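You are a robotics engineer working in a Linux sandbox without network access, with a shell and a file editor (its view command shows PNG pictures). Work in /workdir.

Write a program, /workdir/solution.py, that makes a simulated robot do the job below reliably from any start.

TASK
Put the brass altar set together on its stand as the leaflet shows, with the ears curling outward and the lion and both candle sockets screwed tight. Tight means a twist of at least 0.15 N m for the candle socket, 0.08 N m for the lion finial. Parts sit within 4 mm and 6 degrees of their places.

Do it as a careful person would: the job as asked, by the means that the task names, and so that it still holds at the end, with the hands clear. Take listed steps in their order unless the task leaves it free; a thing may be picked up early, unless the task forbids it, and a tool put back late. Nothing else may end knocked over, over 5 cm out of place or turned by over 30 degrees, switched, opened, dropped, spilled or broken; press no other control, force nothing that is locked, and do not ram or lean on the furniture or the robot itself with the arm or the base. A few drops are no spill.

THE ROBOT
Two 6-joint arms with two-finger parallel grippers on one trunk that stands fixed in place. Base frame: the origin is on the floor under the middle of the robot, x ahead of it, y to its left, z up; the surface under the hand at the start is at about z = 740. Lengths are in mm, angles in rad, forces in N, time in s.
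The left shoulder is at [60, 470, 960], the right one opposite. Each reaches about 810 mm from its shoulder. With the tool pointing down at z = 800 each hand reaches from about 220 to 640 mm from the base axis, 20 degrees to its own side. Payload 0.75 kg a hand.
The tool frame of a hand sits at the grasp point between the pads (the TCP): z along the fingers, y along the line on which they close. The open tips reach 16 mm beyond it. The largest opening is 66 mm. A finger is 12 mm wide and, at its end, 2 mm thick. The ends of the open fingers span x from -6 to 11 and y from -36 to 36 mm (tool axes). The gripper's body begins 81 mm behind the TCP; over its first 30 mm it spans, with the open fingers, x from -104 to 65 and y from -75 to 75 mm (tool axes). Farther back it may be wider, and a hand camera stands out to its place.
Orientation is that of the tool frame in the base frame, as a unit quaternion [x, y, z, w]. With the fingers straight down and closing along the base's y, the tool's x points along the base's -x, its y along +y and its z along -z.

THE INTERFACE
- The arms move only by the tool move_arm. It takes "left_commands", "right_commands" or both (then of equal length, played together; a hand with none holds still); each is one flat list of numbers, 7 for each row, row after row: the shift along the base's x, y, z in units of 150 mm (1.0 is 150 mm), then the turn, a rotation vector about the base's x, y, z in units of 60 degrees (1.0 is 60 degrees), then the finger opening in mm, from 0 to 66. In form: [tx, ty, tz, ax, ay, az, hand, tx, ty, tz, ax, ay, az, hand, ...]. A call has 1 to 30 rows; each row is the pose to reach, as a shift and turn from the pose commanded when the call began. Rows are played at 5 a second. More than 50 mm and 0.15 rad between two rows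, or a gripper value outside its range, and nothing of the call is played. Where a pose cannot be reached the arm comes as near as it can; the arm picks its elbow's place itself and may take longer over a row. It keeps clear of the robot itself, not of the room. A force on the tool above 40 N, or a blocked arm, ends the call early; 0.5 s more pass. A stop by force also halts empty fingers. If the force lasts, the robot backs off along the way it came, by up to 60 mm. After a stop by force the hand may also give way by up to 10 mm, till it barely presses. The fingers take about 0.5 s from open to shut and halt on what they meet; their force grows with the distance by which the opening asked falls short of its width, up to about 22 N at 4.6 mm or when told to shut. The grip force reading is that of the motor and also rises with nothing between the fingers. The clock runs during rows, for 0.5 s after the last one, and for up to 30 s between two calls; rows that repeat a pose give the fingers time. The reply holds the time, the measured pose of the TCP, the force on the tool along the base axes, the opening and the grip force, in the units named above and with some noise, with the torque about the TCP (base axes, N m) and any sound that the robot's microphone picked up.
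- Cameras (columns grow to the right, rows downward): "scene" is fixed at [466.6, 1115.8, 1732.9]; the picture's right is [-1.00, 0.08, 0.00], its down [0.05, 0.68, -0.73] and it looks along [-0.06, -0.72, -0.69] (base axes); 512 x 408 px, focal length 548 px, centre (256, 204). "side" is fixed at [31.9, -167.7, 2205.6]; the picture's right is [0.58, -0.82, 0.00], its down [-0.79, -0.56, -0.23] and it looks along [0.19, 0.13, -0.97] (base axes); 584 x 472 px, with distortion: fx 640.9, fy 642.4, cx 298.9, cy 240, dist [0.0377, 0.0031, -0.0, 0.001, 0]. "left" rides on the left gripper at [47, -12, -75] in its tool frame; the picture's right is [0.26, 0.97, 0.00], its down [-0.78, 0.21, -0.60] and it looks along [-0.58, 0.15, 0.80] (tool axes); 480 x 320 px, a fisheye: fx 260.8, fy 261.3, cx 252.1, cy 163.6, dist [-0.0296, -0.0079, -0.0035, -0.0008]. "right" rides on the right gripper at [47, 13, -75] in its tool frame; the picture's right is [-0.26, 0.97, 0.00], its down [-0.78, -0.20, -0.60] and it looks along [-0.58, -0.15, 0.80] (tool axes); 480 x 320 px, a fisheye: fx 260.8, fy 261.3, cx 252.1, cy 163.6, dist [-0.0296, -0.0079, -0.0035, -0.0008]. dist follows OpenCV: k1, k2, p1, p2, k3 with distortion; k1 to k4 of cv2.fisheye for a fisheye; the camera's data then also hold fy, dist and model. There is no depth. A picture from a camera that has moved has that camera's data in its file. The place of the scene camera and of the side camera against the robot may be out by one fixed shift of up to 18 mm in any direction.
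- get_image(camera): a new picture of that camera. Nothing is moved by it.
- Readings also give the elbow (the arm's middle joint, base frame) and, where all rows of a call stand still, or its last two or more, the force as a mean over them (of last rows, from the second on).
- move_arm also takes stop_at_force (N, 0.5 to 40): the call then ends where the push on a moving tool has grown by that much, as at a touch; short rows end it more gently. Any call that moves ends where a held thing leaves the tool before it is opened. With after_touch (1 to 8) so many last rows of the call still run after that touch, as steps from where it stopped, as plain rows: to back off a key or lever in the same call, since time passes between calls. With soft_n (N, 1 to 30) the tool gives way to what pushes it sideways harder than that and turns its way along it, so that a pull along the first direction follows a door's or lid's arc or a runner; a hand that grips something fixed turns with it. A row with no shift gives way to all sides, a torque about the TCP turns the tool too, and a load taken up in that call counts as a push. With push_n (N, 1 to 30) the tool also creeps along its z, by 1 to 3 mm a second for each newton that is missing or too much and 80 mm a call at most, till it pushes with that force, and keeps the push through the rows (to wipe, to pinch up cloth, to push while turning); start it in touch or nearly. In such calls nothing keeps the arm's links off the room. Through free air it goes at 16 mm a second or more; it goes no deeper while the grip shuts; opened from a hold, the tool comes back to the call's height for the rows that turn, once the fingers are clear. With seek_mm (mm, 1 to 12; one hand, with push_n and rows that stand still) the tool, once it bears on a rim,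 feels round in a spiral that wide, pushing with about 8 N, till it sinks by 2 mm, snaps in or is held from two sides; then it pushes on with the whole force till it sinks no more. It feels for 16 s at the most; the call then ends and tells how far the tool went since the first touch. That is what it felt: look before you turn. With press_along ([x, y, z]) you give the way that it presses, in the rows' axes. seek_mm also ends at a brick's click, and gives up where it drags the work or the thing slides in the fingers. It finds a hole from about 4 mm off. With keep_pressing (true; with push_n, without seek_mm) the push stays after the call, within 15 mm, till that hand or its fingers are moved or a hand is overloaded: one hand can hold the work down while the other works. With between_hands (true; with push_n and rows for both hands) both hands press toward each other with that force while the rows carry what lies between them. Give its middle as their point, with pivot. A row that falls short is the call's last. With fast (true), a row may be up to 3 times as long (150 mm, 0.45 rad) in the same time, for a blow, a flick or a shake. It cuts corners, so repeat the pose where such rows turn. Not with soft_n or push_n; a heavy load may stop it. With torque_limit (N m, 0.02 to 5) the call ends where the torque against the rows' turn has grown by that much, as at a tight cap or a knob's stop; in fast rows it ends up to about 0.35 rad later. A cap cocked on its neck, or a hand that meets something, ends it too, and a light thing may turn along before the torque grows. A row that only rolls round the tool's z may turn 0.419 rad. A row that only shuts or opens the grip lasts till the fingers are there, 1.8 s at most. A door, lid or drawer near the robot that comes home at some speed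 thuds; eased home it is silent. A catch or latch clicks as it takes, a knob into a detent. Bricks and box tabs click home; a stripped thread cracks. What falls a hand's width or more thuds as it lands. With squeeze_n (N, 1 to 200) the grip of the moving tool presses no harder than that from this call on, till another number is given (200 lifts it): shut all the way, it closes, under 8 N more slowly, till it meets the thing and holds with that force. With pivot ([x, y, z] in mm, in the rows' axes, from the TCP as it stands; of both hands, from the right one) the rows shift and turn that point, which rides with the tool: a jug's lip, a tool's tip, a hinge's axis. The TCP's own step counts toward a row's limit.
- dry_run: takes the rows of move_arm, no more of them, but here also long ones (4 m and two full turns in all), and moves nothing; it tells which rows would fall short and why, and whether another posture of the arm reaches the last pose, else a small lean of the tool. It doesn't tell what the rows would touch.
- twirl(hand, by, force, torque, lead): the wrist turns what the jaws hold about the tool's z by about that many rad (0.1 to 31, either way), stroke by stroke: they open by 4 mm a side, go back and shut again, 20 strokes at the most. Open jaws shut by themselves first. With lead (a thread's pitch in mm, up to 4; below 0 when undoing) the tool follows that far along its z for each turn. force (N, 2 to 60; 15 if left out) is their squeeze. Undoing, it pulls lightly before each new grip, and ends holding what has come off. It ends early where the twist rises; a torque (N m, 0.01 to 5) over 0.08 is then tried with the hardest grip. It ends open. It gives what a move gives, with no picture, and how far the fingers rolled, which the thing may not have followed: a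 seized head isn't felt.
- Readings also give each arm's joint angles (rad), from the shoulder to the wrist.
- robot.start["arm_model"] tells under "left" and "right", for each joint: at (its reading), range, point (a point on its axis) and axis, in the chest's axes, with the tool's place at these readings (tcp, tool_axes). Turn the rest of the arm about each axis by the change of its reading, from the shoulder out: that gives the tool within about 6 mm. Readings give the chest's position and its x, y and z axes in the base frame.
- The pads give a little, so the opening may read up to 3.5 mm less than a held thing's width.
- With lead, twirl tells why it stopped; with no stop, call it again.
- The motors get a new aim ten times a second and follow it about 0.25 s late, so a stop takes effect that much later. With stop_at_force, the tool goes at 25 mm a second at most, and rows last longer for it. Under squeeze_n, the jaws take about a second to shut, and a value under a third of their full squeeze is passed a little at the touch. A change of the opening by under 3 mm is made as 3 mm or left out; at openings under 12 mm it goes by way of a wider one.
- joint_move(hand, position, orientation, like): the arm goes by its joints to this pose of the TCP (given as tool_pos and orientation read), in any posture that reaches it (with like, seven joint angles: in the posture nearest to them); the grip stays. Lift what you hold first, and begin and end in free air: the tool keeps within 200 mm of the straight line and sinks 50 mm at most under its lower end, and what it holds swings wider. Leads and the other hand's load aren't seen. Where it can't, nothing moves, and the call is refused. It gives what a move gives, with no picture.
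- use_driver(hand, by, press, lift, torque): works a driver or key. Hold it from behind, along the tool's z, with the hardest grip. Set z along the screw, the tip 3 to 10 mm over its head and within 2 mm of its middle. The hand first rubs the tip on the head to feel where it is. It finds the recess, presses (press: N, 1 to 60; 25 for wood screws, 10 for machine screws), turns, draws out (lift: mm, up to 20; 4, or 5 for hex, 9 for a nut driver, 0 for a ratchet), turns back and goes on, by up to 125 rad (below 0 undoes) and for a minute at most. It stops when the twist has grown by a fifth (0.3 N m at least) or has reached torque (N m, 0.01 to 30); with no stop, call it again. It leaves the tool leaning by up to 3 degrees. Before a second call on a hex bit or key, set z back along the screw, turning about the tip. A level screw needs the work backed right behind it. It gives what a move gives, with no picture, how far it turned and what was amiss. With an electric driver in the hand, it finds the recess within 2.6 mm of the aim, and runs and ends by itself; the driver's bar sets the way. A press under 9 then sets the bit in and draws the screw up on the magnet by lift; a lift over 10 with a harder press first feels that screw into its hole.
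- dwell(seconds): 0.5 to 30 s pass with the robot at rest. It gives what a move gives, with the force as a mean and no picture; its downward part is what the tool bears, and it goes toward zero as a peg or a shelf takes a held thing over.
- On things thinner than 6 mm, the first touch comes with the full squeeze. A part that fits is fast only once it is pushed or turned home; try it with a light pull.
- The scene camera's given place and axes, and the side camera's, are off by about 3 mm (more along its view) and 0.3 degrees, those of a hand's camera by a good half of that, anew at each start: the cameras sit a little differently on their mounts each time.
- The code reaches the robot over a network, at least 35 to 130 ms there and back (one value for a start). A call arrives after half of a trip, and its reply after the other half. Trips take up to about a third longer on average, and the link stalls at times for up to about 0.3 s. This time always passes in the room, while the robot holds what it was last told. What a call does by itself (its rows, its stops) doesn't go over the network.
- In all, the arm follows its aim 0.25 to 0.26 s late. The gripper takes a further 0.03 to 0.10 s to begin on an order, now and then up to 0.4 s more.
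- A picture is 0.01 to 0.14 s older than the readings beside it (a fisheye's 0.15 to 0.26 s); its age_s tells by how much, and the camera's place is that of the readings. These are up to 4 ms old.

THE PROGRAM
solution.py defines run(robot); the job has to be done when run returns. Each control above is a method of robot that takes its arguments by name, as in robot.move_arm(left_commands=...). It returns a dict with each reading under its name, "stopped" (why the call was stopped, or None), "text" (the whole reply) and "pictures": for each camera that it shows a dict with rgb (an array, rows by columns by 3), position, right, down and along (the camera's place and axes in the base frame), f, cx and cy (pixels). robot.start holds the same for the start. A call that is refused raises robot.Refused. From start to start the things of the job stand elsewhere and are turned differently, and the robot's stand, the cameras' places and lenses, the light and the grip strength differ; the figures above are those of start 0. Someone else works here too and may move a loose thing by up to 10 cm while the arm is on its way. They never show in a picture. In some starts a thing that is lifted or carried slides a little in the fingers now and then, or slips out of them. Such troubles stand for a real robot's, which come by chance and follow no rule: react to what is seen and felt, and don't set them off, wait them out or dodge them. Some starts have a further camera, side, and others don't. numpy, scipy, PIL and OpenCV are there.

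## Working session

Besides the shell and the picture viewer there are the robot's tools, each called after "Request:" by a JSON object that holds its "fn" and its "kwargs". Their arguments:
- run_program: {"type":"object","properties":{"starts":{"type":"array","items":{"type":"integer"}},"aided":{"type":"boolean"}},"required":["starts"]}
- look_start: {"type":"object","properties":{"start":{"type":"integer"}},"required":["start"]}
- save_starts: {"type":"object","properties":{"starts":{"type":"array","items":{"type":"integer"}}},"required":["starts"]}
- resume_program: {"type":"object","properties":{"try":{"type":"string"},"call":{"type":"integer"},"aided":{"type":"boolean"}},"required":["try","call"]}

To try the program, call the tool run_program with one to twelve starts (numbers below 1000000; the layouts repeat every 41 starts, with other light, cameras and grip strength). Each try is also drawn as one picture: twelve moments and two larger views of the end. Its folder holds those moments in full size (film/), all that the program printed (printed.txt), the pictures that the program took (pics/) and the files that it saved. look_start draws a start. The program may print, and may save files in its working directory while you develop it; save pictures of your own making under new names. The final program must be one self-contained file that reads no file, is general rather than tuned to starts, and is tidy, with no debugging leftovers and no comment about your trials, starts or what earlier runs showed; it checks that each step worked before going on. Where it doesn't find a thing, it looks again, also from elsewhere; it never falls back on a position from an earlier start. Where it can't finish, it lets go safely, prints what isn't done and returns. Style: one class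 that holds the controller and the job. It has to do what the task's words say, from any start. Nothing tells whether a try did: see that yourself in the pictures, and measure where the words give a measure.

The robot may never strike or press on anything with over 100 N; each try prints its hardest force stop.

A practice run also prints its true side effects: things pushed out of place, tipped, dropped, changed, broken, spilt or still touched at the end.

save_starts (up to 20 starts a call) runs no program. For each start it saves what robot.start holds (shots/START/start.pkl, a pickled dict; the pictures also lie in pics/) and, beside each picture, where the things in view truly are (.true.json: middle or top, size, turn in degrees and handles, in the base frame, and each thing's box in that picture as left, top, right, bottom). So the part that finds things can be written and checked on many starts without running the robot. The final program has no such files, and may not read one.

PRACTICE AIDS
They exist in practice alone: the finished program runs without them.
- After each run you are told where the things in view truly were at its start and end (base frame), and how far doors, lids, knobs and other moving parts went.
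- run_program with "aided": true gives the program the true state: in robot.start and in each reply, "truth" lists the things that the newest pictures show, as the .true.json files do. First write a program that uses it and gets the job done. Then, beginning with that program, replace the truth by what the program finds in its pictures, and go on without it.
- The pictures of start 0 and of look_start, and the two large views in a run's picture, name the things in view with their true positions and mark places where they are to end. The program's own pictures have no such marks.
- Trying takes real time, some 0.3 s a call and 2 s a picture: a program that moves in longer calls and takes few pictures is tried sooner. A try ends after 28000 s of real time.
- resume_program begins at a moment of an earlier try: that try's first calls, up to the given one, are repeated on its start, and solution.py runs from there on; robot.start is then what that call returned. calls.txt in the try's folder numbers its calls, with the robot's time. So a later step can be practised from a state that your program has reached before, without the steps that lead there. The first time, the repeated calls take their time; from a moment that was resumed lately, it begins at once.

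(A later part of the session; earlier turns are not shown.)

```bash
cd /workdir; cat src/f_plan.py
```

```text
    # ------------------------------------------------------------ planning

    def solids(self, without=()):
        """The solids of the things that stand about."""
        return self.ghosts + [entry for thing in self.things for entry in placed(thing.form.solids, thing.T)
                              if not (thing.lost or thing.holder or any(thing is other for other in without))]

    @contextlib.contextmanager
    def supposing(self, ghosts):
        """Plans as if these solids stood there already."""
        self.ghosts = list(ghosts)
        yield
        self.ghosts = []

    def fixed_solids(self, arm, parked=False):
        """The table, the robot's platform and the other arm, as it stands or at its rest."""
        other = self.other(arm)
        links = self.links(other, REST * MIRROR[other.hand] if parked else None)
        limbs = [(links[5] @ at(-20, 0, -105), np.array([88, 78, 122]), 30)]
        limbs += [(links[link] @ at(z=150), np.array([55, 55, 195]), 55) for link in (1, 2)]
        return [solid(2000, 2000, 0, TABLE_Z)] + ROBOT_SOLIDS + limbs

    def free_space(self, T, balls, solids):
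        """For each pose, how far balls that ride on it are from the solids and from things that aren't of the job."""
        cells = np.rint((carry(T, balls[:, :3]) - np.r_[GRID[0, 0], TABLE_Z + CELL]) / (2 * CELL)).astype(int)
        room = self.room[tuple(np.moveaxis(np.clip(cells, 0, np.array(self.room.shape) - 1), -1, 0))]
        return np.minimum(clearance(T, balls, solids), (room - balls[:, 3] - CELL).min(-1))

    def strain(self, arm, P, load=0.0, limit=LIFTING):
        """How awkward tool poses are for an arm's joints, and for its shoulder's motor under a load."""
        q = self.joints(arm, P)
        ends = (ramp(q - LOWER, *MARGINS[0]) + ramp(UPPER - q, *MARGINS[1])).sum(-1) + ramp(wrist_lead(q), 65, 100)
        if load > HEAVY:
            ends = ends + ramp(limit - weight_torques(q, load)[..., 1], 0, limit - LIFTING + 1.4)
        return 1.5 * ends + 2 * ramp(q[..., 4], 7 * DEG, 28 * DEG) + 0.15 * q[..., 3] ** 2 + 0.03 * q[..., 5] ** 2

    def crowding(self, arm, P, opening, thing, bases):
        """How closely the arm passes other things at these tool poses; the fingers may be near the thing's bases."""
        fixed, others = self.fixed_solids(arm, True), self.solids([thing, *bases])
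        below = [entry for base in bases for entry in placed(base.form.solids, base.T)]
        cost = 2 * ramp(self.free_space(P, GRIPPER_BALLS, fixed + others + below), 3, 25)
        rows = np.flatnonzero(np.isfinite(cost))
        P, fingers = P[rows], finger_balls(opening)
        links = self.links(arm, self.joints(arm, P))
        cost[rows] += (2 * ramp(self.free_space(P, fingers, others + fixed[1:]), 1.5, 14)
                       + 0.5 * ramp(clearance(P, fingers, below + fixed[:1]), 0, 5)
                       + sum(ramp(self.free_space(links[link], balls, fixed + others + below), 8, 35)
                             for link, balls in LINK_BALLS))
        return cost

    def grip_costs(self, arm, thing, places, holds, rise, bases=(), keep=24, limit=LIFTING):
        """The cost of each hold at each place, and of the way up from it, for each of the places' like turns."""
        P = places[:, None] @ np.array([hold.T for hold in holds])[:, None]
        stages = [(0, 0), (rise + 20, 0), (35, 35), (17, 17)] + [(h, 0) for h in np.arange(25, rise + 10, 30)]
        cost = self.strain(arm, P, thing.form.kg, limit)
        for stage in stages[1:3]:
            rows = np.isfinite(cost)
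            cost[rows] = np.maximum(cost[rows], self.strain(arm, raised(P[rows], *stage)))
        cost[cost > np.sort(cost, -1)[..., min(keep, cost.shape[-1]) - 1, None]] = np.inf
        widths, worst = np.array([hold.width for hold in holds])[:, None], np.zeros(cost.shape)
        for width, stage in itertools.product(np.unique(widths), stages):
            rows = np.isfinite(cost + worst) & (widths == width)
            if rows.any():
                worst[rows] = np.maximum(worst[rows], self.crowding(arm, raised(P[rows], *stage), opening_for(width),
                                                                    thing, bases))
        return cost + worst

    def goal(self, seat):
        if seat.base is None:
            return seat.T
        return (seat.base.thing.T if seat.base.thing else self.goal(seat.base)) @ seat.T

    def turns_at(self, seat, thing):
        """The ways in which a thing may be turned in a seat. The lion may face either ear."""
        count = 2 if thing.kind == "lion" and seat.base else thing.form.turns
        return at(yaw=np.arange(count) * 2 * np.pi / count)

    def bases_of(self, seat):
        """The things under a seat."""
        bases = [] if seat.base is None else [seat.base.thing] + self.bases_of(seat.base)
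        return bases + [s.thing for s in self.seats if seat.base is s.base and s.done and s.T[2, 3] < seat.T[2, 3]]

    def pick_costs(self, arm, thing, holds):
        """What each hold costs at a thing's like turns, and those turns. Weight beside a grip twists the pads."""
        places = thing.T @ at(yaw=np.arange(thing.form.turns) * 2 * np.pi / thing.form.turns)
        bases, rise = (self.bases_of(thing.seat), thing.seat.rise) if thing.seat else ([], 15)
        bases = bases + [self.rack] * (not self.rack.lost and thing.kind in RACKED)
        levers = length((np.array([hold.point for hold in holds]) - thing.form.mesh.V.mean(0)) @ thing.T[:2, :3].T)
        costs = self.grip_costs(arm, thing, places[None], holds, rise, bases)[0]
        return costs + (thing.form.kg * levers[:, None] / 8) ** 2, places

    def seat_costs(self, arm, thing, seat, holds):
        places = self.goal(seat) @ self.turns_at(seat, thing)
        return self.grip_costs(arm, thing, places[None], holds, seat.rise, self.bases_of(seat), limit=LOWERING)[0]

    def sway(self, arm, thing, seat, holds, starts):
        """The cost of tilting a heavy thing, which would swing in the pads, on the way from its start to a seat."""
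        tools = np.array([hold.T for hold in holds])[:, None]
        first = self.joints(arm, starts[..., None, :, :] @ tools)
        last = self.joints(arm, self.goal(seat) @ self.turns_at(seat, thing) @ tools)
        tilt = lean_of(self.tool(arm, (first + last) / 2) @ inverse(tools))
        return (thing.form.kg > HEAVY) * (tilt / (28 * DEG)) ** 2

    @staticmethod
    def grip_on(thing):
        """The hold in which a thing truly is."""
        return Rec(T=inverse(thing.T), width=thing.holder.hold.width)

    def spare_places(self, thing, count):
        """Poses at which a thing could be set down on the table."""
        form = thing.form
        cells = GRID[::2, ::2][self.bare > form.mesh.radius + 15]
        cells = cells[(cells[:, 0] > 240) & (length(cells - (400, 0)) < 520)]
        cells = cells[self.rng.permutation(len(cells))[:12 * count]]
        apart = clearance(at(*cells.T, TABLE_Z + 10), np.zeros((1, 4)), self.solids([thing]), 150.0)
        cells = cells[apart > form.footing + 22][:count]
        rests = np.array(form.rests[:3 if form.turns == 1 else 1])
        yaws = self.rng.uniform(0, 2 * np.pi, len(cells))
        return at(*cells.T, TABLE_Z, yaws) @ rests[self.rng.integers(len(rests), size=len(cells))]

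    def relay_costs(self, thing, holds):
        """Places on the table, and what each hold costs each arm there."""
        places = self.spare_places(thing, 60 if thing.form.turns > 2 else 240)
        turned = places[:, None] @ at(yaw=np.arange(thing.form.turns) * 2 * np.pi / thing.form.turns)
        costs = [self.grip_costs(arm, thing, turned, holds, 15, keep=2).min(2) for arm in self.arms]
        return places, np.stack(costs, 1)

    def swap_costs(self, thing, holds):
        """Poses in the air, and for each pair of a left and a right hold the best pose to change hands and its cost."""
        count = 1500
        poses = pose(self.rng.uniform((280, -200, 860), (560, 250, 1060), (count, 3)),
                     Rotation.from_quat(self.rng.normal(size=(count, 4))).as_rotvec())
        tools, solids = np.array([hold.T for hold in holds]), self.solids([thing])
        costs, hand = [], np.r_[GRIPPER_BALLS[::2], finger_balls(30)[::4]]
        for arm in self.arms:
            P = poses @ tools[:, None]
            cost = self.strain(arm, P)
            cost[cost > 1.5] = np.inf
            rows = np.isfinite(cost)
            space = self.free_space(P[rows], hand, solids + self.fixed_solids(arm)[:-3])
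            cost[rows] += self.strain(arm, raised(P[rows], 0, 45)) + ramp(space, 35, 40)
            costs.append(cost + 0.004 * (poses[:, 2, 3] - 860))
        balls = [np.r_[GRIPPER_BALLS + [0, 0, 0, 10], finger_balls(opening_for(hold.width)), finger_balls(hold.width)]
                 for hold in holds]
        spots = [carry(hold.T, b[:, :3]) for hold, b in zip(holds, balls)]
        total, best = np.full((2, len(holds), len(holds)), np.inf)
        for h, k in itertools.product(range(len(holds)), repeat=2):
            both = costs[0][h] + costs[1][k]
            if tools[h, :3, 2] @ tools[k, :3, 2] < 0.2 and both.min() < 3:
                apart = (cdist(spots[h], spots[k]) - balls[h][:, 3:] - balls[k][:, 3]).min()
                total[h, k], best[h, k] = both.min() + ramp(apart, 3, 10), both.argmin()
        return poses[np.where(np.isfinite(total), best, 0).astype(int)], total

    def pinches(self, arm, thing):
        """The best of many level pinches across the middle of a small lying thing, which may turn in them. They may
        be a little off the middle where the arm gets no farther."""
        points = carry(thing.T, thing.form.mesh.V)
        middle, low, high = (points.min(0) + points.max(0)) / 2, (-4, -9, 0, 0, 0), (4, 9, 4, 360 * DEG, 50 * DEG)
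        ahead, side, up, yaw, pitch = self.rng.uniform(low, high, (120000, 5)).T
        P = at(*middle, yaw) @ pose(np.c_[ahead, side, up], pitch[:, None] * [0, -1, 0]) @ DOWN @ at(-2.5, 0, -12)
        own = 1.5 + np.minimum(ahead - 2, 0) ** 2 / 6 + side ** 2 / 60 + up ** 2 / 10
        cost = self.strain(arm, P)
        rows = np.flatnonzero(np.isfinite(cost))[:5000]
        P, own, cost = P[rows], own[rows], cost[rows]
        own += ramp(clearance(P, finger_balls(66), placed(thing.form.solids, thing.T)), 0, 6)
        cost += own + self.crowding(arm, P, 66, thing, [])
        return [Rec(T=inverse(thing.T) @ P[k], point=carry(inverse(thing.T), middle), width=52, slack=35.0, cost=own[k])
                for k in np.argsort(cost)[:min(12, np.isfinite(cost).sum())]]

    def pinch_leg(self, arm, thing, places, onward):
        """The best way to pinch a lying thing and lay it down with the same side up, where it can be taken well."""
        holds, alike = self.pinches(arm, thing), places[:, 2, :3] @ thing.T[2, :3] > 0.9
        if not (holds and alike.any()):
            return Rec(cost=np.inf)
        costs = self.grip_costs(arm, thing, np.r_[thing.T[None], places[alike]][:, None], holds, 15)[..., 0]
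        costs = costs[0] + costs[1:] + onward[alike, None] + [hold.cost + self.shun(thing, arm, hold) for hold in holds]
        p, h = np.unravel_index(np.argmin(costs), costs.shape)
        return Rec(cost=costs[p, h], arm=arm, hold=holds[h], seat=spot_at(places[alike][p]))

    def slide_leg(self, thing, ends, ghosts):
        """The best way to drag a thing straight along the table, to where it can be lifted."""
        form, count = thing.form, 400
        moves = at(*self.rng.uniform(-260, 260, (2, count)), 0, self.rng.normal(0, 15, count) * DEG)
        places = about(pose(thing.T[:3, 3]), moves) @ thing.T
        ways = np.array([between(thing.T, place, np.linspace(0, 1, 16)) for place in places])
        cells = np.rint((ways[:, -1, :2, 3] - GRID[0, 0]) / (2 * CELL)).astype(int)
        space = self.free_space(ways[:, 1:], form.balls, self.solids([thing]) + ROBOT_SOLIDS).min(1)
        keep = (space > 5) & (self.bare[tuple(np.clip(cells, 0, np.array(self.bare.shape) - 1).T)] > 45)
        ways, turns = ways[keep], at(yaw=np.arange(form.turns) * 2 * np.pi / form.turns)
        holds, legs = form.drags, [Rec(cost=np.inf)]
        if not len(ways):
            return legs[0]
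        with self.supposing(ghosts):
            onward = np.min([self.grip_costs(arm, thing, ways[:, -1, None] @ turns, form.holds, 15).min(2) + end
                             for arm, end in zip(self.arms, ends)], (0, 2))
        onward += (RELAY_COST + ramp(space[keep], 5, 20) + 0.005 * length(moves[keep, :3, 3])
                   + 2 * abs(yaw_of(moves[keep])))
        for arm, turn in itertools.product(self.arms, turns):
            costs = self.grip_costs(arm, thing, ways[:, ::5] @ turn, holds, -10, limit=DRAGGING).max(2)
            costs += onward[:, None] + [hold.cost + self.shun(thing, arm, hold) for hold in holds]
            for p, h in np.argwhere(costs <= costs.min(initial=1e3))[:1]:
                legs.append(Rec(cost=costs[p, h], arm=arm, hold=holds[h], slide=(turn, ways[p, -1])))
        return min(legs, key=lambda leg: leg.cost)

    def shun(self, thing, arm, hold):
        """The cost of a grip for the times that it has failed."""
        return 0.7 * sum(entry[0] is thing and entry[1] is arm and abs(entry[2].T - hold.T)[:3, :3].max() < 0.1
                         and length(entry[2].T[:3, 3] - hold.T[:3, 3]) < 3 for entry in self.shunned)

    def plan(self, thing, seat, relay=True, ghosts=()):
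        """The cheapest way for a thing to its seat: straight, or with changes of grip on the table or in the air.
        Gives the cost and the first leg: its arm and hold, and the seat, or the pose and hold to change hands in.
        Without a seat, the thing is to go to a place on the table where it can be taken in spite of the ghosts."""
        holds = list(thing.form.holds)
        own = np.array([hold.cost for hold in holds])
        if thing.holder:
            holds.append(self.grip_on(thing))
            own, picks = np.r_[own, np.inf], np.full((2, len(holds)), np.inf)
            picks[HANDS.index(thing.holder.hand), -1], starts = 0, [self.where(thing)] * 2
        else:
            options = [self.pick_costs(arm, thing, holds) for arm in self.arms]
            picks = np.array([costs.min(1) + own for costs, _ in options])
            starts = [places[costs.argmin(1)] for costs, places in options]
        picks += [[self.shun(thing, arm, hold) for hold in holds] for arm in self.arms]
        ends, direct = np.full((2,) + picks.shape, np.inf)
        for a, arm in enumerate(self.arms if seat else ()):
            costs = self.seat_costs(arm, thing, seat, holds)
            ends[a], direct[a] = costs.min(1), picks[a] + (costs + self.sway(arm, thing, seat, holds, starts[a])).min(1)
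        a, h = np.unravel_index(np.argmin(direct), direct.shape)
        legs = [Rec(cost=direct[a, h] + 2.2 * (thing.holder.misses if thing.holder else 0), arm=self.arms[a],
                    hold=holds[h], seat=seat)]
        if relay and legs[0].cost > RELAY_COST + 1.5:
            with self.supposing(ghosts):
                places, there = self.relay_costs(thing, holds)
            poses, swaps = self.swap_costs(thing, holds)
            swaps = np.array([swaps, swaps.T]) + (RELAY_COST if seat and thing.form.kg < HEAVY else np.inf)
            way = RELAY_COST + 0.002 * length(places[:, :3, 3] - self.where(thing)[:3, 3])
            onward = ends if seat else np.zeros(ends.shape)
            for _ in range(3):
                rest = way + (there + own + onward).min((1, 2))
                by_table = there + rest[:, None, None]
                by_air = swaps + (own + onward[::-1])[:, None]
                onward = np.minimum(onward, np.minimum(by_table.min(0, initial=np.inf), by_air.min(2)))
            if len(places):
                p, a, h = np.unravel_index(np.argmin(by_table + picks), by_table.shape)
                legs.append(Rec(cost=by_table[p, a, h] + picks[a, h], arm=self.arms[a], hold=holds[h],
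                                seat=spot_at(places[p])))
            a, h, k = np.unravel_index(np.argmin(by_air + picks[..., None]), by_air.shape)
            legs.append(Rec(cost=by_air[a, h, k] + picks[a, h], arm=self.arms[a], hold=holds[h],
                            swap=(poses[(h, k)[::1 - 2 * a]], holds[k])))
            awkward = not (thing.holder or thing.seat) and picks.min() > 2
            if awkward and thing.form.kg > HEAVY:
                legs.append(self.slide_leg(thing, own + onward, ghosts))
            elif awkward and lean_of(thing.T) > 1:
                legs += [self.pinch_leg(arm, thing, places, rest) for arm in self.arms]
        return min(legs, key=lambda leg: leg.cost)

    def best_stroke(self, seat):
        """The arm, the hold and the falling yaws, 5 degrees apart, of the best stroke for screwing a part."""
        thing, holds, options = seat.thing, seat.thing.form.thread.holds, []
        yaws = -np.arange(144) * 5 * DEG
        places = pose(thing.T[:3, 3]) @ at(yaw=yaws)
        for arm in self.arms:
            costs = self.grip_costs(arm, thing, places[None, :72], holds, -10, self.bases_of(seat), 72)
            for hold, cost in zip(holds, np.tile(costs[0], 2)):
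                smooth = np.r_[False, abs(np.diff(self.joints(arm, places @ hold.T), axis=0)).max(1) < 16 * DEG]
                for limit in (1.5, 2.5, 4.0):
                    first = 0
                    for k in range(144):
                        if cost[k] > limit or not smooth[k]:
                            first = k + 1
                        elif k - first >= 8:
                            effort = 30 / (k - first) + 0.35 * limit + 2 * hold.cost
                            options.append((effort, arm, hold, yaws[first:k + 1]))
        if not options:
            raise RuntimeError(f"no hand can turn the {thing.kind}")
        return min(options, key=lambda option: option[0])[1:]

    def level_ways(self, arm, q):
        """Stops on some ways to these joint angles along which the tool only turns about the upright."""
        start, end = self.tool(arm), self.tool(arm, q)
        yaw, shares, ways = yaw_of(end @ inverse(start)), np.linspace(0, 1, 10), []
        for turn, a, b in itertools.product((yaw, yaw - 2 * np.pi * np.sign(yaw)), *[(0, 25, 50, 90, 140)] * 2):
            spots = np.linspace(start[:3, 3] + a * UP, end[:3, 3] + b * UP, len(shares))
            ways.append(self.joints(arm, pose(spots) @ at(yaw=turn * shares) @ pose(-start[:3, 3]) @ start))
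        return ways

    def route(self, arm, q, opening):
        """The shortest of some ways to these joint angles that keeps clear of everything, and its room to spare.
        An empty hand keeps high; a load stays low, and a heavy one, which would swing in the pads, upright."""
        heavy = arm.held and arm.held.form.kg > HEAVY
        balls = np.r_[GRIPPER_BALLS, finger_balls(arm.gap if arm.held else max(opening, arm.gap))]
        if arm.held:
            balls = np.r_[balls, np.c_[carry(arm.held.T, arm.held.form.balls[:, :3]), arm.held.form.balls[:, 3]]]
        solids, lift = self.solids() + self.fixed_solids(arm), np.array([0, -1, 0.15, 0, 0.85, 0]) * DEG
        ways = [[arm.q + a * lift, q + b * lift] for a, b in itertools.product((0, 3, 6, 10, 15, 22, 30), repeat=2)]
        ways += [[end + self.rng.uniform(0, 35) * lift + self.rng.normal(0, size, 6) * [4, 6, 12, 10, 15, 15] * DEG
                  for end in (arm.q, q)] for size in np.linspace(0.3, 2, 120)]
        ways += self.level_ways(arm, q) if heavy else []
        ways = [np.array([arm.q, *np.clip(way, *ROOMY), q]) for way in ways]
        best = (-np.inf, None)
        for stops in sorted(ways, key=lambda way: length(np.diff(way, axis=0) * [3, 3, 2, 1, 1, 0.5]).sum()):
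            count = np.ceil(length(np.diff(stops, axis=0) * [3, 3, 2, 1, 1, 0.6]) / (6 * DEG)).astype(int) + 1
            way = np.concatenate([np.linspace(*ends, n) for *ends, n in zip(stops, stops[1:], count)])
            links = self.links(arm, way)
            space = np.min([self.free_space(links[link], b, solids) for link, b in LINK_BALLS + [(5, balls)]]
                           + [wrist_lead(way) - 45], 0)
            height = (carry(links[5], balls[:, :3])[..., 2] - balls[:, 3]).min(1) - TABLE_Z
            first, last = (length(links[5][:, :3, 3] - links[5][end, :3, 3]) for end in (0, -1))
            spare = space + 3 - np.minimum(np.minimum(space[0] + 0.15 * first, space[-1] + 0.15 * last), 28)
            if heavy:
                lean = np.arccos(np.clip((links[5] @ arm.held.T)[:, 2, 2], -1, 1))
                spare = np.minimum(spare, 0.5 * (16 - (lean - max(lean[0], lean[-1])) / DEG))
            elif not arm.held:
                wanted = np.minimum(np.minimum(height[0] + 0.6 * first, height[-1] + 0.6 * last), 190)
                spare = np.minimum(spare, 0.05 * (height - wanted + 30))
            best = max(best, (spare.min() + 3 * min(space.min() - min(space[0], space[-1], 3), 0), stops[1:]),
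                       key=lambda entry: entry[0])
            if best[0] >= 0:
                break
        return best

    def travel(self, arm, q, opening=None):
        opening = arm.opening if opening is None else opening
        spare, stops = self.route(arm, q, opening)
        if spare < -3: self.say("travel spare", round(spare, 1))  # dev
        if spare < -20:
            raise RuntimeError(f"the {arm.hand} arm has no free way")
        if self.swing(arm, stops, 24.0 if arm.held else 36.0, opening=opening):
            raise RuntimeError(f"the {arm.hand} arm was stopped on its way")

    def other(self, arm):
        return self.arms[arm is self.arms[0]]

    def park(self, arm):
        if not arm.held and abs(arm.q - REST * MIRROR[arm.hand]).max() > 6 * DEG:
            self.travel(arm, REST * MIRROR[arm.hand])

    def viewpoint(self, arm, points, shunned=(), steep=0.0, nearest=140.0):
        """Joint angles, with a free way there, at which an arm's camera shows some points well: from across the
        shunned lines of sight, and with a sight that falls by about so much. None if there are none."""
        count, middle = 8000, np.mean(points, 0)
        sight = unit(self.rng.normal(size=(count, 3)))
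        sight[:, 2] = -abs(sight[:, 2])
        far = self.rng.uniform(nearest, nearest + 300, count)
        right = unit(cross(sight, self.rng.normal(size=(count, 3))))
        eye = pose(middle - far[:, None] * sight)
        eye[:, :3, :3] = np.stack([right, cross(sight, right), sight], -1)
        P = eye @ pose(turn=(-14 * DEG, 0, 0)) @ inverse(arm.mount)
        q = self.joints(arm, P)
        cost = 0.5 * self.strain(arm, P) + far / 80 + 4 * (sight[:, 2] + steep) ** 2
        cost[((q < ROOMY[0]) | (q > ROOMY[1])).any(1)] = np.inf
        cost += sum(3 * (sight @ line) ** 2 for line in shunned)
        order = np.argsort(cost)[:500]
        order = order[np.isfinite(cost[order])]
        P, eye, cost = P[order], eye[order, :3, 3], cost[order]
        solids, q = self.solids() + self.fixed_solids(arm), self.joints(arm, P)
        links, other = self.links(arm, q), self.other(arm)
        for link, balls in LINK_BALLS + [(5, np.r_[GRIPPER_BALLS, finger_balls(66)])]:
            cost += ramp(self.free_space(links[link], balls, solids), 25, 40)
        balls = np.r_[GRIPPER_BALLS, finger_balls(other.gap)]
        spots = carry(self.tool(other), balls[:, :3])
        for point in points:
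            rays = unit(eye - point)
            reach = np.clip((spots - point) @ rays.T, 0, 500)
            miss = length((spots - point)[:, None] - reach[..., None] * rays) - balls[:, 3:]
            marks = pose(point + rays[:, None] * np.arange(16, 220, 6)[:, None])
            hidden = (miss.min(0) < 1) | (clearance(marks, np.zeros((1, 4)), self.solids(), 5.0).min(1) < 0)
            cost += 6.0 * hidden / len(points)
        return next((q[k] for k in np.argsort(cost)[:6] if np.isfinite(cost[k]) and self.route(arm, q[k], 66)[0] > -8),
                    None)
```

```bash
cd /workdir; sed -n 1,300p src/g_work.py
```

```text
    # ------------------------------------------------------------ looking

    def survey(self):
        """Pictures of the whole table from both hands."""
        cams = []
        for arm, other in (self.arms, self.arms[::-1]):
            self.swing(other, [REST * MIRROR[other.hand]], opening=66)
            for q in SURVEY * MIRROR[arm.hand]:
                self.swing(arm, [q], opening=66)
                cams.append(self.picture(arm))
        return cams

    def study(self, cams):
        if not self.find_stand(cams):
            raise RuntimeError("the stand isn't to be seen")
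        self.search(cams)
        self.reabsorb(cams)
        self.search(cams)
        self.search(cams, split=True)
        self.map_room([self.pose_camera(cam) for cam in cams])

    def follow(self, cams, thing, reach):
        """Fits a thing to the last of these pictures. Where they bear it out clearly better after a shift within a
        reach, it is taken to have shifted. Notes how well they bear it out."""
        before, frame, start = self.belief(), PADS if thing.holder else pose(thing.T[:3, 3]), thing.T
        self.loosen([thing], 0.02 * SLIDE * bool(thing.holder) if reach is None else 0.07 * reach, frame)
        self.absorb(cams[-1], [thing])
        stay = thing.proof = self.borne_out(cams, thing)
        if reach is None or stay > (0.9 if thing.holder else 0.55):
            return
        best = self.belief()
        self.believe(before)
        carrier, shape = self.tool(thing.holder) if thing.holder else np.eye(4), thing.form.mesh
        views = [self.pose_camera(cam, thing) for cam in cams]
        poses = [best_pose(views, shape, carrier @ start, carrier @ frame, reach, self.rng, 5)[0]]
        poses += [raised(carrier @ start, share * reach[5]) for share in (-1.4, -0.9, -0.45, 0.5, 1.1) if reach[5] > 2]
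        if thing.holder:
            poses += [carrier @ about(frame, pose(turn=(0, side * reach[1], 0))) @ start for side in (-0.5, 0.5)]
        for T in poses:
            self.believe(before)
            self.put(thing, inverse(carrier) @ T, np.minimum(0.2 * reach, spread(3, 1.5)), thing.holder, frame)
            for cam in cams:
                self.absorb(cam, [thing])
            proof = self.borne_out(cams, thing)
            if proof > max(stay + 0.1 + 0.13 / len(cams), thing.proof, 0.25):
                thing.proof, best = proof, self.belief()
        self.believe(best)
        if thing.proof > stay: self.say("shifted", thing.kind, round(stay, 2), round(thing.proof, 2), twist_of(inverse(frame) @ thing.T @ inverse(start) @ frame) / spread(1, 1))  # dev

    def look(self, arm, thing=None, reach=None, also=()):
        """Takes a picture and learns from it; a thing may be sought in it within a reach. A loose thing that several
        pictures in a row don't show has been moved."""
        cam = self.picture(arm)
        self.absorb(cam, [other for other in self.things if other is not thing])
        if thing:
            self.follow([*also, cam], thing, reach)
        for other in self.things:
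            if not (other is thing or other.lost or other.holder or other.seat or other.fit is None):
                other.missed = (other.missed + 1) * (other.fit < 0.15 and self.borne_out([cam], other) < 0.1)
                if other.missed > 2:
                    self.lose(other)
                    if other is self.stand:
                        raise RuntimeError("the stand has been moved")
        return cam

    def lose(self, thing):
        """Notes that a thing isn't where it was. The rack and what stands in it are lost together."""
        self.say("lost", thing.kind, thing.T[:3, 3])  # dev
        rack = self.rack
        racked = [rack] + [other for other in self.things[2:] if not (other.lost or other.holder or rack.lost)
                           and (abs(carry(inverse(rack.T), other.T[:3, 3])) < (100, 20, 12)).all()]
        for other in racked if any(thing is other for other in racked) else [thing]:
            other.lost = True
        self.unseat(thing)

    def seek(self, thing):
        """Looks for a lost thing round the place where it was last, then all over the table, and then closely at
        whatever shows its colour."""
        cams, free = [], [arm for arm in self.arms if not arm.held]

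        def seen_near(x, y):
            spot, lines = np.array([x, y, TABLE_Z + 20]), []
            for arm in sorted(free, key=lambda arm: length(SHOULDER[arm.hand][:3, 3] - spot)):
                self.park(self.other(arm))
                for steep in (1.0, 0.75, 0.75):
                    q = self.viewpoint(arm, [spot], lines[-2:], steep, 260.0)
                    if q is not None:
                        self.travel(arm, q, 66)
                        cams.append(self.look(arm))
                        lines.append(unit((spot - cams[-1].T[:3, 3]) * [1, 1, 0]))
                if self.found(cams, thing):
                    return True
            return False

        if thing.T[0, 3] and seen_near(*thing.T[:2, 3]):
            return
        for arm in free[::-1]:
            self.park(self.other(arm))
            for q in SURVEY * MIRROR[arm.hand]:
                if self.route(arm, q, 66)[0] > -8:
                    self.travel(arm, q, 66)
                    cams.append(self.look(arm))
            if self.found(cams, thing):
                return
        blobs = self.blobs([self.pose_camera(cam) for cam in cams], (thing.form.stuff,), 7, False)
        if not any(seen_near(*blob.middle) for blob in sorted(blobs, key=lambda blob: -len(blob.cells))[:4]):
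            raise RuntimeError(f"the {thing.kind} isn't to be seen")

    def found(self, cams, thing):
        for split in (False, True):
            if cams and thing.lost:
                self.search(cams, split)
        if not thing.lost: self.say("found", thing.kind, thing.T[:3, 3], "lean", round(lean_of(thing.T) / DEG))  # dev
        return not thing.lost

    # ------------------------------------------------------------ taking and placing

    def move(self, arm, *goals, **options):
        """A straight move that has to get there."""
        stopped = self.line(arm, *goals, **options)
        if stopped or length(self.tool(arm)[:3, 3] - goals[-1][:3, 3]) > 9:
            raise RuntimeError(f"the {arm.hand} hand was stopped short")

    def settle(self, arm, target, within, tries=3):
        """Brings the tool to a pose, as closely as its readings tell."""
        for _ in range(tries):
            miss = twist_of(inverse(target) @ self.tool(arm))
            if length(miss[3:]) < within and length(miss[:3]) < 1.2 * within * DEG:
                break
            self.move(arm, target, speed=12.0)

    def leave(self, arm):
        """Takes a hand out of the narrow place that it is in."""
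        steps, arm.way_out = arm.way_out, []
        goals = list(itertools.accumulate(steps, lambda T, step: raised(T, *step), initial=self.tool(arm)))[1:]
        if goals:
            self.line(arm, *goals, speed=10.0)

    def reach_for(self, arm, thing, grasp, width, up):
        """Brings the open fingers round a thing, to the tool pose grasp in its frame, and looks at it on the way."""
        reach = spread((0, 0, 15 * (thing.form.turns < 3)), (12, 12, 0))
        reach = SLIDE if thing.holder else 0.3 * reach if thing.seat else reach
        known, back = self.where(thing), 35 if up else 45
        self.travel(arm, self.joints(arm, raised(known @ grasp, up, back)), opening_for(width))
        self.look(arm, thing, reach)
        self.say("near", thing.kind, round(thing.proof, 2), thing.fit and round(thing.fit, 2), "moved", twist_of(inverse(known) @ self.where(thing)) / spread(1, 1))  # dev
        if not thing.holder and thing.fit is not None and thing.proof + 0.5 * thing.fit < 0.35:
            self.lose(thing)
            raise RuntimeError(f"the {thing.kind} is no longer where it was")
        self.settle(arm, raised(self.where(thing) @ grasp, up, back), 2.5)
        arm.way_out = [(up, back)]
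        self.move(arm, self.where(thing) @ grasp, speed=10.0)
        self.look(arm, thing, 0.4 * reach)
        self.say("at", round(thing.proof, 2), "off", twist_of(inverse(self.where(thing) @ grasp) @ self.tool(arm)) / spread(1, 1))  # dev
        self.settle(arm, self.where(thing) @ grasp, 1.0, 2)

    def shut(self, arm, thing, hold):
        """Shuts the fingers on a thing, which may turn out thinner than its hold by that hold's slack."""
        before = self.tool(arm)  # dev
        self.fingers(arm, 0)
        self.say("gap", arm.gap, "of", hold.width, "moved", twist_of(inverse(before) @ self.tool(arm))[3:])  # dev
        if not max(hold.width - hold.slack, 0.4 * hold.width) < arm.gap < hold.width + 6.5:
            raise RuntimeError(f"the fingers missed the {thing.kind}")

    def take_over(self, arm, thing, hold):
        """Notes that a thing now rides in the fingers, which have centred it."""
        T = inverse(self.tool(arm)) @ self.where(thing)
        T = at(y=-carry(T, hold.point)[1]) @ T
        self.put(thing, T, spread((1.0, 1.5, 2.0), (0.8, 0.3, 0.6)), arm, pose(carry(T, hold.point)))
        arm.held, arm.hold, arm.misses = thing, hold, 0

    def unseat(self, thing):
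        if thing.seat:
            thing.seat.thing, thing.seat.done, thing.seat = None, False, None

    def left_behind(self, cam, thing, start):
        """Whether a picture shows a thing that was to be lifted rather at its start than in the fingers."""
        before, holder, proof = self.belief(), thing.holder, thing.proof
        self.set_down(thing, start, 3.0)
        self.follow([cam], thing, spread((2, 2, 0), (12, 12, 0)))
        if thing.proof > max(proof, 0.2) + 0.15:
            return True
        self.believe(before)
        thing.holder, thing.proof = holder, proof
        return False

    def pick(self, arm, thing, hold):
        costs, places = self.pick_costs(arm, thing, [hold])
        grasp = inverse(thing.T) @ places[costs.argmin()] @ hold.T
        self.park(self.other(arm))
        self.shunned.append((thing, arm, hold))
        self.reach_for(arm, thing, grasp, hold.width, 35)
        self.shut(arm, thing, hold)
        start, seat = thing.T, thing.seat
        self.take_over(arm, thing, hold)
        self.unseat(thing)
        arm.way_out = [((seat.rise if seat else 15) + 20, 0)]
        if seat and seat.snug:
            return self.release(arm, seat)
        self.leave(arm)
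        cam = self.look(arm, thing, SLIDE)
        self.say("held", round(thing.proof, 2), "in hand", twist_of(grasp @ thing.T) / spread(1, 1), "gap", arm.gap)  # dev
        if thing.proof < 0.4 and self.left_behind(cam, thing, start):
            arm.held, arm.way_out = None, [(35, 35)]
            raise RuntimeError(f"the {thing.kind} slid through the fingers")
        self.shunned.pop()

    def slide(self, arm, thing, hold, turn, place):
        """Drags a thing to another place on the table, with most of its weight on the hand."""
        self.park(self.other(arm))
        self.shunned.append((thing, arm, hold))
        self.reach_for(arm, thing, turn @ hold.T, hold.width, 35)
        self.shut(arm, thing, hold)
        start, grasp = self.tool(arm), inverse(thing.T) @ self.tool(arm)
        arm.press = -6.0 * thing.form.kg
        self.line(arm, raised(start, 2), raised(place @ grasp, 2), speed=8.0, learn=False)
        self.say("slid", twist_of(inverse(place) @ self.tool(arm) @ inverse(grasp)) / spread(1, 1), "F", arm.force, "gap", arm.gap)  # dev
        arm.press, end = 0.0, self.tool(arm)
        self.line(arm, raised(end, start[2, 3] - end[2, 3] - 1), speed=5.0, learn=False)
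        self.fingers(arm, opening_for(hold.width))
        T, known = self.tool(arm) @ inverse(grasp), thing.T
        self.set_down(thing, at(*T[:2, 3], known[2, 3], yaw_of(T @ inverse(known))) @ pose(-known[:3, 3]) @ known, 4.0)
        self.leave(arm)
        self.look(arm, thing, spread((0, 0, 20), (15, 15, 0)))
        self.say("dragged", round(thing.proof, 2), twist_of(inverse(place) @ thing.T) / spread(1, 1))  # dev
        self.shunned.pop()

    def hand_over(self, arm, T, hold):
        """Holds a thing out at a pose, where the other hand takes it."""
        thing, taker = arm.held, self.other(arm)
        self.park(taker)
        self.travel(arm, self.joints(arm, T @ inverse(thing.T)))
        self.look(arm, thing, SLIDE)
        self.settle(arm, T @ inverse(thing.T), 3.0)
        self.reach_for(taker, thing, hold.T, hold.width, 0)
        self.shut(taker, thing, hold)
        taker.way_out, arm.way_out, arm.held = [], [(0, 45)], None
        self.take_over(taker, thing, hold)
        self.fingers(arm, opening_for(arm.hold.width))
        self.look(arm, thing, SLIDE)
        self.leave(arm)
        self.look(taker, thing, SLIDE)
        self.say("taken", round(thing.proof, 2), "in hand", twist_of(hold.T @ thing.T) / spread(1, 1), "gap", taker.gap)  # dev

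    def offset(self, thing, seat):
        """Where a thing's foot is against its seat, along the base's axes."""
        return self.where(thing)[:3, 3] - self.goal(seat)[:3, 3]

    def over(self, seat, thing, height):
        """The tool pose that has the held thing at a height over its seat."""
        return raised(self.goal(seat) @ seat.turn @ inverse(thing.T), height)

    def align(self, arm, seat, lines):
        """Brings the held thing just over its seat's mouth, while the other hand watches from the side, across
        the lines of sight that have been used."""
        thing, viewer = arm.held, self.other(arm)
        self.look(arm, thing, SLIDE)
        self.settle(arm, self.over(seat, thing, seat.rise + 7), 1.5, 2)
        own = self.look(arm, thing)
        foot = self.where(thing)[:3, 3]
        points = [foot + 4 * UP, foot - 11 * UP, carry(self.where(thing), thing.form.mesh.middle)]
        lines += [] if lines else [unit(foot - own.T[:3, 3])]
        q = self.viewpoint(viewer, points, lines[-2:], 0.3) if seat.base else None
        if q is not None:
            self.travel(viewer, q, 66)
            before, proof = self.offset(thing, seat), thing.proof  # dev
            cam = self.look(viewer, thing, SLIDE, [own])
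            lines.append(unit(foot - cam.T[:3, 3]))
            self.say("view", round(proof, 2), round(thing.proof, 2), length(foot - cam.T[:3, 3]).round(), "cos", (lines[-1] @ lines[0]).round(2), "changed", self.offset(thing, seat) - before)  # dev
        for attempt in range(6):
            self.move(arm, *(self.over(seat, thing, seat.rise + gap) for gap in (10, 3)), speed=5.0, rest=3)
            self.look(arm if q is None or attempt % 2 else viewer, thing)
            self.say("hover", self.offset(thing, seat) - seat.rise * UP, "lean", (lean_of(self.where(thing)) / DEG).round(1))  # dev
            miss, tilt = length(self.offset(thing, seat)[:2]), lean_of(inverse(self.goal(seat)) @ self.where(thing))
            if miss < seat.play * (1 + 0.1 * attempt) and tilt < (1.3 + 0.2 * attempt) * DEG:
                break

    def lower(self, arm, seat, height, speed):
        """Aims the held thing at a height over its seat, and returns the height that it is seen at."""
        thing = arm.held
        self.line(arm, self.over(seat, thing, height), speed=speed, learn=False)
        self.jog(seat)
        self.look(arm, thing, SLIDE)
        self.say("lowered", "off", self.offset(thing, seat), "lean", round(lean_of(self.where(thing)) / DEG, 1), "press", arm.press, "F", arm.force, "proof", round(thing.proof, 2))  # dev
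        return self.offset(thing, seat)[2]

    def place(self, arm, seat):
        """Sets the held thing into its seat, or down on the table."""
        thing, lines, depth = arm.held, [], seat.rise - seat.rest
        holds = [self.grip_on(thing)]
        costs = self.seat_costs(arm, thing, seat, holds) + self.sway(arm, thing, seat, holds, self.where(thing))
        seat.turn = self.turns_at(seat, thing)[costs[0].argmin()]
        self.park(self.other(arm))
        self.travel(arm, self.joints(arm, self.over(seat, thing, seat.rise + 20)))
        for _ in range(4):
            arm.way_out = [(max(25, seat.rise + 15), 0)]
            self.align(arm, seat, lines)
            height = self.lower(arm, seat, seat.rise - min(9, depth + 3), 3.0)
            if not seat.base or height < seat.rise - min(3, depth / 2):
                self.park(self.other(arm))
```

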